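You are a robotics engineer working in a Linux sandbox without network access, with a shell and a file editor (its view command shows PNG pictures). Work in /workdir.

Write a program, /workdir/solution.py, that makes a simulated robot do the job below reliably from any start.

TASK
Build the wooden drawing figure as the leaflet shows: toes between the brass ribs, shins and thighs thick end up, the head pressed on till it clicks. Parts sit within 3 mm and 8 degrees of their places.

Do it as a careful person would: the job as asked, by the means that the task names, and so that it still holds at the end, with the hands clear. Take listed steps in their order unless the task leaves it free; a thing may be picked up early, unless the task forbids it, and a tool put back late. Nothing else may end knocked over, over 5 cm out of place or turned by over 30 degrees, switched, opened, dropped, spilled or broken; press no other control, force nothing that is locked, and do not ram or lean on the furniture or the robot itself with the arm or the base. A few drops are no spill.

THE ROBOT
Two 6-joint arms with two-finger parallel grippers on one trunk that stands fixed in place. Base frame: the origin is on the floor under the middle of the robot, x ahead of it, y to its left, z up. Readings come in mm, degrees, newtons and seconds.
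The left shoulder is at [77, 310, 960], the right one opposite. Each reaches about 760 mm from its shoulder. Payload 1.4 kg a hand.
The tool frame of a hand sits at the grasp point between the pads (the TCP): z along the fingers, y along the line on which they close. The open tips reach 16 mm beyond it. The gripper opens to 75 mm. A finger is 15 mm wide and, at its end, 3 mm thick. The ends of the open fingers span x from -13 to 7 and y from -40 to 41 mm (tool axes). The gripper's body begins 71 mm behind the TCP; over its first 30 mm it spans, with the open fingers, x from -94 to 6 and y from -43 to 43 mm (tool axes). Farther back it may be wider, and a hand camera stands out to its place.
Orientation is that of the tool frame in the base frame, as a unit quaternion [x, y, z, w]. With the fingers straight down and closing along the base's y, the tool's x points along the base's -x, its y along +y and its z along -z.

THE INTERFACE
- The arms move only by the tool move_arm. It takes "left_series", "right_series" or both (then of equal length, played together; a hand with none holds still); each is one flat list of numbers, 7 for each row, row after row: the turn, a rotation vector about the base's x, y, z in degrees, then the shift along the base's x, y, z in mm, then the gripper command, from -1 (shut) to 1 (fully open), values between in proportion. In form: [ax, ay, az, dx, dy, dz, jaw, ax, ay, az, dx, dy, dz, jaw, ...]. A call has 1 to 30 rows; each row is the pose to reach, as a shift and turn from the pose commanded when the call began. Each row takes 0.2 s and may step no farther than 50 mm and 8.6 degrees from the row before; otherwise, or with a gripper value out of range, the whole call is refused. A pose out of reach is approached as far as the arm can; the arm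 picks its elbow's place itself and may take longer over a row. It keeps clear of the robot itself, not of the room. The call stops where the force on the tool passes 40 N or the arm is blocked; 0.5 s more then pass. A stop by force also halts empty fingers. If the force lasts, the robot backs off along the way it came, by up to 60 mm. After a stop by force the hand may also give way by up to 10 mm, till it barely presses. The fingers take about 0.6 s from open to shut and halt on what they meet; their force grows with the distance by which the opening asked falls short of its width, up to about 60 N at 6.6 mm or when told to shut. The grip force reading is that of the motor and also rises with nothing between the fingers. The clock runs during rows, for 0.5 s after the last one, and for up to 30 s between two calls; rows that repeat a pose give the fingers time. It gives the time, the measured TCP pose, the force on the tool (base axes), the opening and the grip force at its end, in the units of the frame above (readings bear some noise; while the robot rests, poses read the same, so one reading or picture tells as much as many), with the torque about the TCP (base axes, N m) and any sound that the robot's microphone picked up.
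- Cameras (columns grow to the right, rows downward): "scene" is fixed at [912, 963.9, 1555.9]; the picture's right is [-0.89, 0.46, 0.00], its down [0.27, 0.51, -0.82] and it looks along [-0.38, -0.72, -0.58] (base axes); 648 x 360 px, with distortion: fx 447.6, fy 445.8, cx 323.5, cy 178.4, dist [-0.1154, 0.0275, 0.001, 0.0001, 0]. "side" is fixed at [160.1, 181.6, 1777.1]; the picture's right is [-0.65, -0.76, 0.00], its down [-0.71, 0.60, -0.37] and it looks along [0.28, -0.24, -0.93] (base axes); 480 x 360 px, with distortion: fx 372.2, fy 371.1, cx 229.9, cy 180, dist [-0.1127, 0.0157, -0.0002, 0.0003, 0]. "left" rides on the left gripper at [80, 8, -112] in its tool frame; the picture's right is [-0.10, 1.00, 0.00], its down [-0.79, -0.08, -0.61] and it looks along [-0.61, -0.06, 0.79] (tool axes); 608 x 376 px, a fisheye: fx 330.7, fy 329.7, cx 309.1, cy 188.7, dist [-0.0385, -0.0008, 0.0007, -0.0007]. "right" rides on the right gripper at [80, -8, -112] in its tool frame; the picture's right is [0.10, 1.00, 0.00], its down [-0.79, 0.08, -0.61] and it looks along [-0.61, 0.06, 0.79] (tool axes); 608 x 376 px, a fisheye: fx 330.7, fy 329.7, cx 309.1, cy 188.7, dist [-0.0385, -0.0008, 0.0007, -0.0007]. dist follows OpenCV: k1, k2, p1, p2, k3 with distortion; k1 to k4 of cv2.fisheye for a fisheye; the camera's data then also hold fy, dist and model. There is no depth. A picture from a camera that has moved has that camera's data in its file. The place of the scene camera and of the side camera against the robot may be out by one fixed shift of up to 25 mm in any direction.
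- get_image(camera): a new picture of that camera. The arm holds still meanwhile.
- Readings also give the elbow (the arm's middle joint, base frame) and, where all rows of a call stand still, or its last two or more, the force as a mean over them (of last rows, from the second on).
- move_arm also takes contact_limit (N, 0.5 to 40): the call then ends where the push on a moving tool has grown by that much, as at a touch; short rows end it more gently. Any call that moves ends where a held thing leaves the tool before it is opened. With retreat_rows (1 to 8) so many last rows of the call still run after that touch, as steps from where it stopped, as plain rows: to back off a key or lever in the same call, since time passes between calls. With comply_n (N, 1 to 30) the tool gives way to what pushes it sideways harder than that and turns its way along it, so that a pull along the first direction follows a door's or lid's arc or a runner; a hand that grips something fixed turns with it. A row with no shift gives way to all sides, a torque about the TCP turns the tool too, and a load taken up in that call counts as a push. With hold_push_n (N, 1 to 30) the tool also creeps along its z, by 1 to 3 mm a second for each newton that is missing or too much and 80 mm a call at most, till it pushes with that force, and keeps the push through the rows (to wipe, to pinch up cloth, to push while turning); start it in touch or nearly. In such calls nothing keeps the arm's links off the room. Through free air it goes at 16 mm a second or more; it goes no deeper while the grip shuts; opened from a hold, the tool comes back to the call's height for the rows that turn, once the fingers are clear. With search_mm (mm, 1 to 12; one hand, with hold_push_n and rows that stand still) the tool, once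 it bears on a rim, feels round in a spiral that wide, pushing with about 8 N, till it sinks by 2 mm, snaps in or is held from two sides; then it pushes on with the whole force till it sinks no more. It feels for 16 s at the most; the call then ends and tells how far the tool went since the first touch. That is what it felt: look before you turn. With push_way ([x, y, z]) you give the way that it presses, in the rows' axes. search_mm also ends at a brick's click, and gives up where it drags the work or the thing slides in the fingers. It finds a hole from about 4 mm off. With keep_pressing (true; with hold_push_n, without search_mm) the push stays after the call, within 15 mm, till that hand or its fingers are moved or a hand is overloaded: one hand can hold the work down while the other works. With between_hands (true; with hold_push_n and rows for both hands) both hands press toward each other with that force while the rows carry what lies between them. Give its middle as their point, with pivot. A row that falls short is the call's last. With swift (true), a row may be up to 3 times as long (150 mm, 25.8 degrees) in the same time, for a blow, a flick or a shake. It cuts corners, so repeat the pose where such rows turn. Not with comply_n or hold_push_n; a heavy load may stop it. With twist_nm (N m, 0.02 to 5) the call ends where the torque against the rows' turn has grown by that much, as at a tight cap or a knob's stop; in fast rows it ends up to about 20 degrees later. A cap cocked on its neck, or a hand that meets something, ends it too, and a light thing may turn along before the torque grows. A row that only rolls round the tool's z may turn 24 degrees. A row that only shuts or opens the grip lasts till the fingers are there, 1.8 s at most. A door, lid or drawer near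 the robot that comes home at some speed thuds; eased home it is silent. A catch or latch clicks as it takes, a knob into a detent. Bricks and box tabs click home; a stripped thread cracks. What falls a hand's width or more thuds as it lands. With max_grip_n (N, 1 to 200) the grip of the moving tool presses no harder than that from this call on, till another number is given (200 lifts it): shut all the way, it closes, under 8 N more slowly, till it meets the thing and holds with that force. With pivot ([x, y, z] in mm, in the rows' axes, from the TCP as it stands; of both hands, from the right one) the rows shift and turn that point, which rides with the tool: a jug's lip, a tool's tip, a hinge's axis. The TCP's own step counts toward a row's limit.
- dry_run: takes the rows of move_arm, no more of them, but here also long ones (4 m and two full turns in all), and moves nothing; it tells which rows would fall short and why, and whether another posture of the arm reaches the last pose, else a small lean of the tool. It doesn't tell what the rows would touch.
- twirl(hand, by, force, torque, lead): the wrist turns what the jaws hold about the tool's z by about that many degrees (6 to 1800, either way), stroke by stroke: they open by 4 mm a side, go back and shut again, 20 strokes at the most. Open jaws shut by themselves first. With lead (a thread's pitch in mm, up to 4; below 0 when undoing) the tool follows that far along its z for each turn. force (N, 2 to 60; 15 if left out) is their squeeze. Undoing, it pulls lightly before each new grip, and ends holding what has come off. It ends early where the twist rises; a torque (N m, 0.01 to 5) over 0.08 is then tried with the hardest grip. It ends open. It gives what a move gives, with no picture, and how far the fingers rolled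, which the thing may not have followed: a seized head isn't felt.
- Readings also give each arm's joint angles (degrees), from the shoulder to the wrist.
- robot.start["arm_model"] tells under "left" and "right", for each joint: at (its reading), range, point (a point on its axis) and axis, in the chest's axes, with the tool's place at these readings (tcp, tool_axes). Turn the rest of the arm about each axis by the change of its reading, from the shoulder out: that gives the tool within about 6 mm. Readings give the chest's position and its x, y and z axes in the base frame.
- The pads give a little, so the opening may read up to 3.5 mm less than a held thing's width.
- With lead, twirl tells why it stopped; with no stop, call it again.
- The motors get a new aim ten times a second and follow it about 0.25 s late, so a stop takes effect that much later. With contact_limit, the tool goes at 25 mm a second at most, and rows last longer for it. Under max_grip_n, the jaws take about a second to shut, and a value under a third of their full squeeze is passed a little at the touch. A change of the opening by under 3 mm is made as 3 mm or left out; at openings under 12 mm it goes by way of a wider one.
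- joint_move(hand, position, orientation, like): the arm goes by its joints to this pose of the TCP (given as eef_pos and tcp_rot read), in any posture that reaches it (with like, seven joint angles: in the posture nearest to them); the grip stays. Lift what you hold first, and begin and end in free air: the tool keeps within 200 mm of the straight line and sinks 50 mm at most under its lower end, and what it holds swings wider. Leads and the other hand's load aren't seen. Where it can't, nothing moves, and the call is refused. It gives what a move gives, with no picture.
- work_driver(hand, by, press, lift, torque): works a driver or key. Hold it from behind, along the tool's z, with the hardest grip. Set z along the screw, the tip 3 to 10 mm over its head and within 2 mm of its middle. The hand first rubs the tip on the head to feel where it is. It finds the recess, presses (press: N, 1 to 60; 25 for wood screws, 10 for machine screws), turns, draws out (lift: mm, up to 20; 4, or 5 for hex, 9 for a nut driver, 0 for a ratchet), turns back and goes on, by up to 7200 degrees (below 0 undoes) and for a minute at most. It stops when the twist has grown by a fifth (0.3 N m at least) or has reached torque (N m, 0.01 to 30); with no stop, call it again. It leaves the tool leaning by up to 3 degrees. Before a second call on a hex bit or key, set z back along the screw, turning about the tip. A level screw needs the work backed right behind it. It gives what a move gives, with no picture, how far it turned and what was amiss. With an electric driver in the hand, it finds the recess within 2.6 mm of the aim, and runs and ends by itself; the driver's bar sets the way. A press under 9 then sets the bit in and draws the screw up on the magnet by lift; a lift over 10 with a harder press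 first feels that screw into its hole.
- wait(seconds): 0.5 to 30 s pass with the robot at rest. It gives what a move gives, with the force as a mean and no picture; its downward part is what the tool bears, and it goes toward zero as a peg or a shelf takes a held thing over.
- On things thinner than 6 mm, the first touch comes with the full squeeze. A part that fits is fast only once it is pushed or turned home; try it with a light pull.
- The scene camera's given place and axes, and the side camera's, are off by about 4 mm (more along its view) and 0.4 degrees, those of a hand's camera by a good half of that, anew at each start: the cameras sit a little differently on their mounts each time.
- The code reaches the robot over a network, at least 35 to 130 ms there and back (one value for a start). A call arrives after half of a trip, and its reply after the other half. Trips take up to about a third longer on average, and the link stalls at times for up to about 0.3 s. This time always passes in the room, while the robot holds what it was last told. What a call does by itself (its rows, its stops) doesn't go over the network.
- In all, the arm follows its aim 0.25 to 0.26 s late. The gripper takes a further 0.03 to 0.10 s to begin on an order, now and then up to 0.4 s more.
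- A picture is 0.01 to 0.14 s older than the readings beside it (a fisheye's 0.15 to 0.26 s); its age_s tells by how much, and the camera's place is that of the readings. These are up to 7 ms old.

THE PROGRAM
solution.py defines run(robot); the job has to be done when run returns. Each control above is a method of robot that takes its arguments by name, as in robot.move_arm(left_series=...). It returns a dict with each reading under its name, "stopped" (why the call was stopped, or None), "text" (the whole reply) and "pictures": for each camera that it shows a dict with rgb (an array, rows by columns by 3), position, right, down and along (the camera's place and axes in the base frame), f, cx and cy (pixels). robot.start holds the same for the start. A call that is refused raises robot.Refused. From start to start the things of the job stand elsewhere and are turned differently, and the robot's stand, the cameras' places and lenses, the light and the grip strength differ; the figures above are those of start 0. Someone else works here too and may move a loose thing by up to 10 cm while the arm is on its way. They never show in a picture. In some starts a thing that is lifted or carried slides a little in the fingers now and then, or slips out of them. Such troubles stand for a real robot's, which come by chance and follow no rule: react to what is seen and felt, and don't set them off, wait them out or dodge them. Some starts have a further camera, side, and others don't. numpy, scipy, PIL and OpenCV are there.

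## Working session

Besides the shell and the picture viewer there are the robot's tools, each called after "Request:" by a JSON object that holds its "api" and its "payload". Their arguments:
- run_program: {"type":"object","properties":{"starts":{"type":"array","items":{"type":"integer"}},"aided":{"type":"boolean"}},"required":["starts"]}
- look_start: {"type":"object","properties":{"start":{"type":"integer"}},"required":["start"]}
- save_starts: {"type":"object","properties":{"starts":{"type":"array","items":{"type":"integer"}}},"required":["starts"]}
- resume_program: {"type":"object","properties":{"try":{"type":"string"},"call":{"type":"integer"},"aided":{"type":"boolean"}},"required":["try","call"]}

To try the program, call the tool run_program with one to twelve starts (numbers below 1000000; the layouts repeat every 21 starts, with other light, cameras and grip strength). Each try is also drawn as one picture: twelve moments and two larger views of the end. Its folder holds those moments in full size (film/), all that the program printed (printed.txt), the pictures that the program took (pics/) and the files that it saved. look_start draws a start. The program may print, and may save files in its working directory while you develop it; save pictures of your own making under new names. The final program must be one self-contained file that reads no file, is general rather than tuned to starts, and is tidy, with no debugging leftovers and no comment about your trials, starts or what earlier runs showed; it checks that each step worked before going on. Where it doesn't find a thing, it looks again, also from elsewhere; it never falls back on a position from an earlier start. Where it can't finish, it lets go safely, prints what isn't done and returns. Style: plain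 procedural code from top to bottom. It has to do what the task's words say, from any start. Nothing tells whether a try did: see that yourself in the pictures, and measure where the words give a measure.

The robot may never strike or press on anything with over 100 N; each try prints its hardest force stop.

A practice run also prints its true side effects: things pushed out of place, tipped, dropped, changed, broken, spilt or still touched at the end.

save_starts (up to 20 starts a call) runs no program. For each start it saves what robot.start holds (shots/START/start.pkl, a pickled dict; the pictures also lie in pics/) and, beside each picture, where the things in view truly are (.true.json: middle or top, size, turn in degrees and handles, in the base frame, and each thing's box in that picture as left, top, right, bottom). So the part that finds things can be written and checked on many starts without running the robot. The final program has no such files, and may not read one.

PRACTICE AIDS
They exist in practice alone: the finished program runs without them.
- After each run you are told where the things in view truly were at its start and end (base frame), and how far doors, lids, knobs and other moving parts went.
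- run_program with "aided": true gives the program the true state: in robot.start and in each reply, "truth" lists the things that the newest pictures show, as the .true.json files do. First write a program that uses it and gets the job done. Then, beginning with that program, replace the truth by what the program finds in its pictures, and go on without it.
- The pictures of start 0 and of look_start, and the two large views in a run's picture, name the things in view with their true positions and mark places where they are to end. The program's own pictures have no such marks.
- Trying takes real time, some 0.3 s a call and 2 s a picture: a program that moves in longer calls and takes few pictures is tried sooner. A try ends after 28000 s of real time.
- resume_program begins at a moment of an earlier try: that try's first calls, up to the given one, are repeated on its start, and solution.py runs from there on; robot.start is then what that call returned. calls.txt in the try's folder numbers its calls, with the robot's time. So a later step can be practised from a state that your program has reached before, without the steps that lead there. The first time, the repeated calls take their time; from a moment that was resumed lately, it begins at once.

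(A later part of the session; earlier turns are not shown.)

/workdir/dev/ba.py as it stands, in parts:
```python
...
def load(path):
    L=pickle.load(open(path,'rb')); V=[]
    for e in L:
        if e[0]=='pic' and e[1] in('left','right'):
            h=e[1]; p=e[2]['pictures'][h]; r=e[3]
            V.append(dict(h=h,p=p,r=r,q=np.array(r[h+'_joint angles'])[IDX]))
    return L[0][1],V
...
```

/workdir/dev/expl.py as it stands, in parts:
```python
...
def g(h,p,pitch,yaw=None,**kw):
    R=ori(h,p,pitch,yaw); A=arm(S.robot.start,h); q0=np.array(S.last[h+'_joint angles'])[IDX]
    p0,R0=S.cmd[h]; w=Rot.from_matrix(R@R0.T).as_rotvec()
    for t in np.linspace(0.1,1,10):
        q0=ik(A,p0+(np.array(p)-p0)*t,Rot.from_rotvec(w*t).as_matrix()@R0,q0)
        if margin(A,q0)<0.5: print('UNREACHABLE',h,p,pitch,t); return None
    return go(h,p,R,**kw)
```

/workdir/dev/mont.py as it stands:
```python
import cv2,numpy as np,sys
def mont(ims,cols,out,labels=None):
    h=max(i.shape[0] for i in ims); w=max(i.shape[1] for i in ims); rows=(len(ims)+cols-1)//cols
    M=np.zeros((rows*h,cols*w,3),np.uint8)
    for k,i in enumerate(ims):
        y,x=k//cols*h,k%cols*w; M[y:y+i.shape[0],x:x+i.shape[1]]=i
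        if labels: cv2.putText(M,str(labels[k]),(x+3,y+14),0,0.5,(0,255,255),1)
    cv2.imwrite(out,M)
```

View /workdir/pics/a.png

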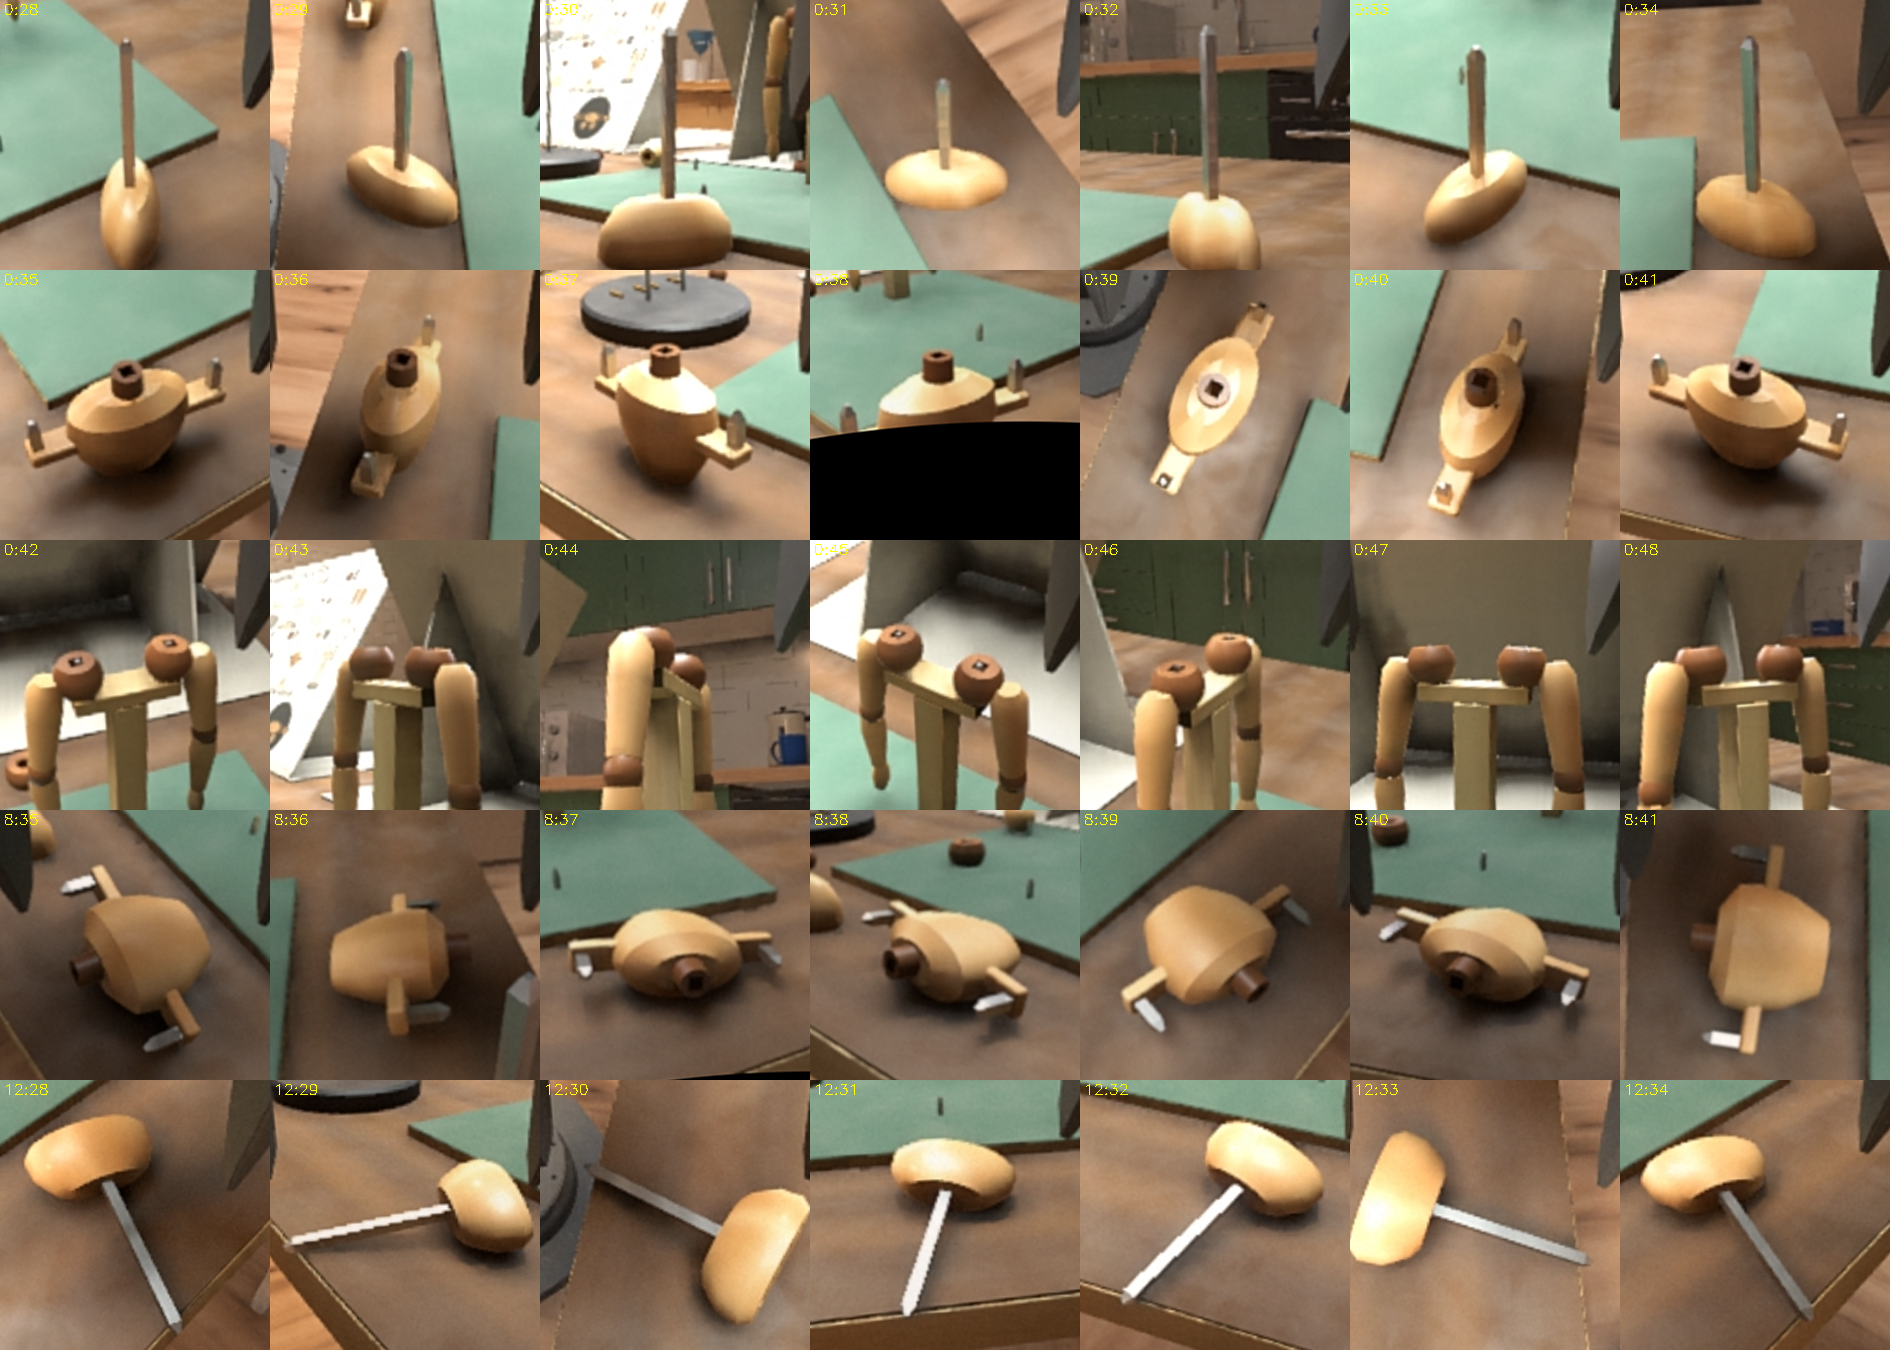

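```bash
mkdir -p /workdir/src; cd /workdir/src; cat > a_geom.py <<'E'
import cv2
import numpy as np
from scipy import ndimage, sparse
from scipy.spatial import ConvexHull
from scipy.spatial.transform import Rotation


# ---------------------------------------------------------------- poses (4 x 4, mm and degrees)

UP = np.array([0.0, 0.0, 1.0])


def unit(v):
    return v / (np.linalg.norm(v, axis=-1, keepdims=True) + 1e-12)


def pose(place=(0, 0, 0), turn=(0, 0, 0)):
    """A pose from a place and a rotation vector; either may be a stack."""
    place, turn = np.broadcast_arrays(np.array(place, float), np.array(turn, float))
    T = np.zeros(place.shape[:-1] + (4, 4))
    T[..., :3, :3] = Rotation.from_rotvec(turn.reshape(-1, 3), degrees=True).as_matrix().reshape(T[..., :3, :3].shape)
    T[..., :3, 3] = place
    T[..., 3, 3] = 1
    return T


def spin(axis, angle):
    return pose(turn=np.multiply.outer(np.array(angle, float), np.eye(3)["xyz".index(axis)]))


def raised(T, height):
    return pose(np.multiply.outer(np.array(height, float), UP)) @ T


def turned_about(point, turn, shift=(0, 0, 0)):
    return pose(np.add(point, shift), turn) @ pose(np.negative(point))


def turn_of(T):
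    return Rotation.from_matrix(T[..., :3, :3]).as_rotvec(degrees=True)


def angle(a, b):
    return np.degrees(np.arccos(np.clip((unit(a) * unit(b)).sum(-1), -1, 1)))


def inv(T):
    return np.linalg.inv(T)


def carry(T, points):
    return np.asarray(points, float) @ np.swapaxes(T[..., :3, :3], -1, -2) + (T[..., :3, 3] if np.ndim(points) == 1 else T[..., None, :3, 3])


def norm(v):
    return np.linalg.norm(v, axis=-1)


# ---------------------------------------------------------------- shapes: unions of convex pieces

def lathe(*rings, at=(0, 0, 0), sides=16):
    """Corners of a turned piece; a ring is (z, radius) or (z, radius along x, radius along y)."""
    t = np.arange(sides) * 2 * np.pi / sides
    return np.vstack([np.c_[r[1] * np.cos(t), r[-1] * np.sin(t), np.full(sides, r[0])] for r in rings]) + at


def bead(radius, height, at=(0, 0, 0)):
    return lathe(*[(z + height / 2, np.sqrt(radius ** 2 - z * z)) for z in np.linspace(-height / 2, height / 2, 7)], at=at)


def box(xs, ys, zs):
    return np.array([(x, y, z) for x in xs for y in ys for z in zs], float)


def pin(x, half, foot, top):
    return np.vstack([box((x - half, x + half), (-half, half), (foot, top - 4)), box((x - 0.8, x + 0.8), (-0.8, 0.8), [top])])


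def shape(pieces, holes=(), step=2.0):
    """Edge samples with the normals of their two faces, and the face planes. A hole is (centre, radius, normal's z)."""
    edges, planes, ends = [], [], []
    for k, corners in enumerate(pieces):
        hull = ConvexHull(corners)
        planes.append(hull.equations[np.unique(hull.equations.round(3) + 0.0, axis=0, return_index=True)[1]])
        for face, others in enumerate(hull.neighbors):
            for side, other in enumerate(others):
                n1, n2 = hull.equations[[face, other], :3]
                if other > face and n1 @ n2 < 0.9999:
                    i, j = np.delete(hull.simplices[face], side)
                    a, b = corners[i], corners[j]
                    count = int(np.ceil(norm(b - a) / step))
                    edges += [np.r_[a + (b - a) * (m + 0.5) / count, (b - a) / count, n1, n2, n1 @ n2 < 0.8] for m in range(count)]
                    ends += [(k, i, j, (m + 0.5) / count) for m in range(count)]
    for centre, radius, side in holes:
        ring = lathe((0, radius), at=centre, sides=12)
        edges += [np.r_[(a + b) / 2, b - a, side * UP, side * UP, 1] for a, b in zip(ring, np.roll(ring, 1, 0))]
    edges = np.array(edges)
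    corners = np.vstack(pieces)
    middle = (corners.min(0) + corners.max(0)) / 2
    sparse_ones = np.unique(np.round(edges[:, :3] / 2.5), axis=0, return_index=True)[1]
    return dict(points=edges[:, :3], along=edges[:, 3:6], n1=edges[:, 6:9], n2=edges[:, 9:12], sharp=edges[:, 12] > 0,
                planes=np.vstack(planes), first=np.cumsum([0] + [len(p) for p in planes[:-1]]), corners=corners,
                middle=middle, radius=norm(corners - middle).max(), cloud=edges[sparse_ones, :3], ends=ends)


def distance_to(form, points):
    """Signed distance of points (in the shape's frame) from the shape; a little short off its edges."""
    height = points @ form["planes"][:, :3].T + form["planes"][:, 3]
    return np.maximum.reduceat(height, form["first"], axis=-1).min(-1)


def hidden_by(form, points, eye, margin):
    """Which points (in the shape's frame) the shape, grown by margin, hides from the eye."""
    normals, offsets = form["planes"][:, :3], form["planes"][:, 3] - margin
    a = points @ normals.T + offsets
    b = normals @ eye + offsets - a
    t = -a / np.where(np.abs(b) < 1e-9, 1e-9, b)
    enter = np.maximum.reduceat(np.where(b < 0, t, 0), form["first"], axis=1)
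    leave = np.minimum.reduceat(np.where(b < 0, 1, t), form["first"], axis=1)
    return (np.maximum(enter, 0) < np.minimum(leave, 1)).any(1)


# ---------------------------------------------------------------- cameras and edge fitting

def project(view, points):
    x, y, z = np.moveaxis((points - view["T"][:3, 3]) @ view["T"][:3, :3], -1, 0)
    r = np.hypot(x, y) + 1e-9
    t = np.arctan2(r, z)
    k = view["dist"]
    s = t * (1 + t ** 2 * (k[0] + t ** 2 * (k[1] + t ** 2 * (k[2] + t ** 2 * k[3])))) / r
    return np.stack([x * s, y * s], -1) * view["f"] + view["centre"]


def bearings(view, pixels):
    m = (pixels - view["centre"]) / view["f"]
    r = norm(m) + 1e-9
    t, k = r, view["dist"]
    for _ in range(8):
        t = r / (1 + t ** 2 * (k[0] + t ** 2 * (k[1] + t ** 2 * (k[2] + t ** 2 * k[3]))))
    return np.concatenate([m * (np.sin(t) / r)[..., None], np.cos(t)[..., None]], -1)


def sample(image, pixels):
    flat = pixels.reshape(-1, pixels.shape[-2], 2).astype(np.float32)
    values = cv2.remap(image, flat, None, cv2.INTER_LINEAR, borderMode=cv2.BORDER_REPLICATE)
    return values.reshape(pixels.shape[:-1] + image.shape[2:])


def tones(rgb):
    """Log brightness and two log colour ratios, so that exposure and colour cast only add a constant."""
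    logs = np.log(cv2.GaussianBlur(rgb.astype(np.float32), (0, 0), 0.7) + 25)
    return cv2.transform(logs, np.array([[0.33, 0.34, 0.33], [1.3, -1.3, 0], [0.65, 0.65, -1.3]]))


def outline(form, T, view, blockers=()):
    """The edge samples that a view shows: points, pixels, normals in the picture, lengths in pixels, on the rim or not."""
    eye = carry(inv(T), view["T"][:3, 3])
    ray = eye - form["points"]
    f1, f2 = (ray * form["n1"]).sum(1), (ray * form["n2"]).sum(1)
    rim = f1 * f2 < 0
    chosen = np.flatnonzero(rim | form["sharp"] & (np.minimum(f1, f2) > 0.15 * norm(eye - form["middle"])))
    if len(form["first"]) > 1:
        chosen = chosen[~hidden_by(form, form["points"][chosen], eye, -0.25)]
    points = carry(T, form["points"][chosen])
    pixels = project(view, points)
    along = project(view, points + form["along"][chosen] @ T[:3, :3].T) - pixels
    normals = unit(along[:, ::-1] * (1, -1))
    outward = project(view, points + 0.1 * (form["n1"][chosen] + form["n2"][chosen]) @ T[:3, :3].T) - pixels
    normals[(normals * outward).sum(1) < 0] *= -1
    shown = (norm(along) > 0.3) & (pixels > 4).all(1) & (pixels < np.array(view["tones"].shape[1::-1]) - 5).all(1)
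    for other, place, margin in blockers:
        local, other_eye = carry(inv(place), points), carry(inv(place), view["T"][:3, 3])
        way = other_eye - local
        nearest = local + way * np.clip(((other["middle"] - local) * way).sum(1) / (way * way).sum(1), 0, 1)[:, None]
        near = shown & (norm(nearest - other["middle"]) < other["radius"] + margin)
        if near.any():
            shown[near] = ~hidden_by(other, local[near], other_eye, margin)
    return points[shown], pixels[shown], normals[shown], norm(along)[shown], rim[chosen][shown]


def edge_profiles(view, pixels, normals, reach):
    """Edge strength along each normal, at half-pixel steps."""
    steps = np.arange(-2 * reach - 1, 2 * reach + 2) / 2
    line = pixels[:, None] + steps[:, None] * normals[:, None]
    sideways = normals[:, None, ::-1] * (1, -1)
    colours = sum(sample(view["tones"], line + k * sideways) for k in (-1, 0, 1)) / 3
    return steps[1:-1], norm(colours[:, 2:] - colours[:, :-2])


def nearest_edges(view, pixels, normals, spread):
    """Offset along the normal, and weight, of the likeliest edge near each sample."""
    steps, strength = edge_profiles(view, pixels, normals, int(2 * spread + 1.5))
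    before, here, after = strength[:, :-2], strength[:, 1:-1], strength[:, 2:]
    offsets = steps[1:-1] + 0.25 * np.clip((after - before) / np.maximum(2 * here - before - after, 1e-6), -1, 1)
    weights = ((here >= before) & (here > after)) * here ** 2 / (here ** 2 + 0.06 ** 2) * np.exp(-0.5 * (offsets / spread) ** 2)
    best = (np.arange(len(pixels)), weights.argmax(1))
    return offsets[best], weights[best]
E
cd ../dev; cat > dims.py <<'E'
import sys,pickle; sys.path.insert(0,'../src')
from a_geom import *
from mont import mont
np.set_printoptions(precision=1,suppress=True,linewidth=200)
def mkview(v):
    p=v['p']; T=np.eye(4); T[:3,:3]=v['R']; T[:3,3]=v['c']
    return dict(T=T,f=np.array([p['f'],p['fy']]),centre=np.array([p['cx'],p['cy']]),dist=p['dist'],rgb=p['rgb'],tones=tones(p['rgb']),tag=v['tag'])
VS={k:[mkview(v) for v in pickle.load(open(f'{k}.pkl','rb')) if isinstance(v['tag'],(list,np.ndarray))] for k in('geo0','geob0','geob8','geob12')}
def near(k,X,r=12): return [v for v in VS[k] if norm(np.array(v['tag'])-X)<r]
def overlay(form,T,v,half,size=300,X=None):
    X=carry(T,form['middle']) if X is None else X
    z=unit(X-v['T'][:3,3]); x=unit(np.cross(z,UP)); y=np.cross(z,x); g=np.linspace(-half,half,size)
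    uv=project(v,X+g[None,:,None]*x+g[:,None,None]*y).astype(np.float32)
    im=cv2.remap(np.ascontiguousarray(v['rgb'][...,::-1]),uv,None,cv2.INTER_CUBIC)
    P,_,_,_,rim=outline(form,T,v); D=P-v['T'][:3,3]; D=D/(D@z)[:,None]*norm(X-v['T'][:3,3])
    for a,b,r in zip(D@x,D@y,rim): cv2.circle(im,(int(round((a/half+1)/2*(size-1)*4)),int(round((b/half+1)/2*(size-1)*4))),3,(255,0,255) if r else (255,255,0),-1,cv2.LINE_AA,2)
    return im
def fitdims(fn,p0,groups,sig=1.0,holes=lambda p:(),its=(5,4,3,3,2,2,1.5,1.5,1,1,1,1),upright=False):
    p=np.array(p0,float); Ts=[g[0].copy() for g in groups]; views=[(k,dict(v)) for k,g in enumerate(groups) for v in g[1]]
    sh=np.zeros((len(views),2)); n=len(p); N=n+6*len(Ts)+2*len(views); C0=[v['centre'].copy() for k,v in views]
    for it,sp in enumerate(its):
        pcs=fn(p); form=shape(pcs); E=form['ends']; off=np.cumsum([0]+[len(a) for a in pcs]); I=np.array([[off[k]+i,off[k]+j] for k,i,j,t in E]); t=np.array([e[3] for e in E])[:,None]
        pts=lambda q:(lambda V:V[I[:,0]]*(1-t)+V[I[:,1]]*t)(np.vstack(fn(q)))
        dP=np.stack([(pts(p+np.eye(n)[i]*.01)-form['points'])/.01 for i in range(n)],-1)
        H=np.zeros((N,N)); g=np.zeros(N); from scipy.spatial import cKDTree; tree=cKDTree(form['points'])
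        for m,(k,v) in enumerate(views):
            T=Ts[k]; P,uv,nr,ln,rim=outline(form,T,v)
            if len(P)<5: continue
            idx=tree.query(carry(inv(T),P))[1]; o,w=nearest_edges(v,uv,nr,sp); w=w*np.minimum(ln,4)/2
            G=np.stack([((project(v,P+.01*e)-uv)*nr).sum(1)/.01 for e in np.eye(3)],1); c=carry(T,form['middle'])
            J=np.zeros((len(P),N)); J[:,:n]=np.einsum('ni,nij->nj',G@T[:3,:3],dP[idx]); J[:,n+6*k:n+6*k+6]=np.c_[G,np.cross(P-c,G)*np.pi/180]; a=n+6*len(Ts)+2*m; J[:,a:a+2]=nr
            H+=J.T@(J*w[:,None]); g+=J.T@(w*o)
        pr=np.r_[np.full(n,1/sig**2*(1 if it>2 else 1e4)),np.concatenate([[.01]*3+([1e4,1e4] if (upright and k==0) else [.01,.01])+[.1] for k in range(len(Ts))]),np.full(2*len(views),.5)]
        x=np.r_[p-p0,np.zeros(6*len(Ts)),sh.ravel()]; d=np.linalg.solve(H+np.diag(pr),g-pr*x)
        p+=d[:n]; sh+=d[n+6*len(Ts):].reshape(-1,2)
        for k in range(len(Ts)): Ts[k]=turned_about(carry(Ts[k],form['middle']),d[n+6*k+3:n+6*k+6],d[n+6*k:n+6*k+3])@Ts[k]
        for (k,v),s,c in zip(views,sh,C0): v['centre']=c+s
    form=shape(fn(p),holes(p)); print(p,'\n   ',[(T[:3,3],turn_of(T)) for T in Ts],'shift',np.abs(sh).mean().round(1))
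    return [overlay(form,Ts[k],v,form['radius']*1.15,260) for k,v in views],p,Ts,views
def lay(c,yaw,mid): return pose(c,(0,0,yaw))@pose(-np.array(mid,float))
if __name__=='__main__':
  ims=[]
  ims+=fitdims(lambda p:[lathe((0,p[0]),(p[1],p[2]),(p[3],p[4]),(41,p[5]))],[5.5,15,7.3,31,8.7,8],[(pose((419,159,739)),near('geo0',(419,159,759)))],holes=lambda p:[((0,0,41),2.8,1)],upright=1)[0][:4]
  ims+=fitdims(lambda p:[lathe((0,p[0]),(p[1],p[2]),(p[3],p[4]),(54,p[5]))],[7.5,20,10.6,40,13,11.7],[(pose((410,218,739)),near('geo0',(410,218,766)))],holes=lambda p:[((0,0,54),2.8,1)],upright=1)[0]
  ims+=fitdims(lambda p:[bead(*p)],[9,13],[(pose((315,256,730)),near('geo0',(315,256,736)))],holes=lambda p:[((0,0,p[1]),2.8,1)],upright=1)[0]
  def foot(p): return [lathe((0,p[0]),(p[1],p[2]),(p[3],p[4])),np.vstack([box((-p[5],p[5]),[-4],(0,p[6])),box((-p[7],p[7]),[-p[8]],(0,p[9])),box((-p[10],p[10]),[-p[11]],(0,p[12]))])]
  ims+=fitdims(foot,[8.5,12,8.7,16,7,7.5,13.5,8.7,27,7.5,5,36.5,5],[(lay((366,7,738),-91,(0,-14,8)),near('geo0',(366,7,738)))],holes=lambda p:[((0,0,p[3]),2.8,1)],upright=1)[0]
  def head(p): return [lathe((0,p[0]),(5,p[1]),(12,p[2]),(20,p[3]),(27,p[4]),(p[7]-4,p[5]),(p[7],p[6]))]
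  ims+=fitdims(head,[7,10.5,13,14,13,9,4,37],[(pose((508,-217,752),(0,0,12))@spin('y',90),near('geo0',(525,-215,752)))],holes=lambda p:[((0,0,0),3.8,-1)],its=(8,8,6,5,4,3,3,2,2,1.5,1.5,1,1,1,1),sig=1.5)[0]
  mont(ims,7,'../pics/a.png')
E
python3 dims.py
```

```text
[ 6.7 15.2  8.4 30.6  8.3  6.6] 
    [(array([417.5, 161. , 739.1]), array([0. , 0. , 3.8]))] shift 2.2
[ 7.6 20.8 12.2 40.  13.8 10.7] 
    [(array([409.3, 220.4, 739.3]), array([ 0. , -0. ,  0.5]))] shift 3.3
[ 9.1 12.6] 
    [(array([315.3, 256.5, 727.1]), array([ -0. ,  -0. , -13.8]))] shift 1.9
[ 6.7 12.   6.6 14.3  5.5  7.1 13.1  8.8 30.   7.8  5.5 38.1  3.6] 
    [(array([377.1,  10.1, 733. ]), array([  0. ,   0. , -92.6]))] shift 1.7
[ 7.4  9.7 11.9 13.8 13.   8.7  4.8 37.9] 
    [(array([ 503.6, -218.1,  755.4]), array([-25.1,  82.4,   6.8]))] shift 3.5
```

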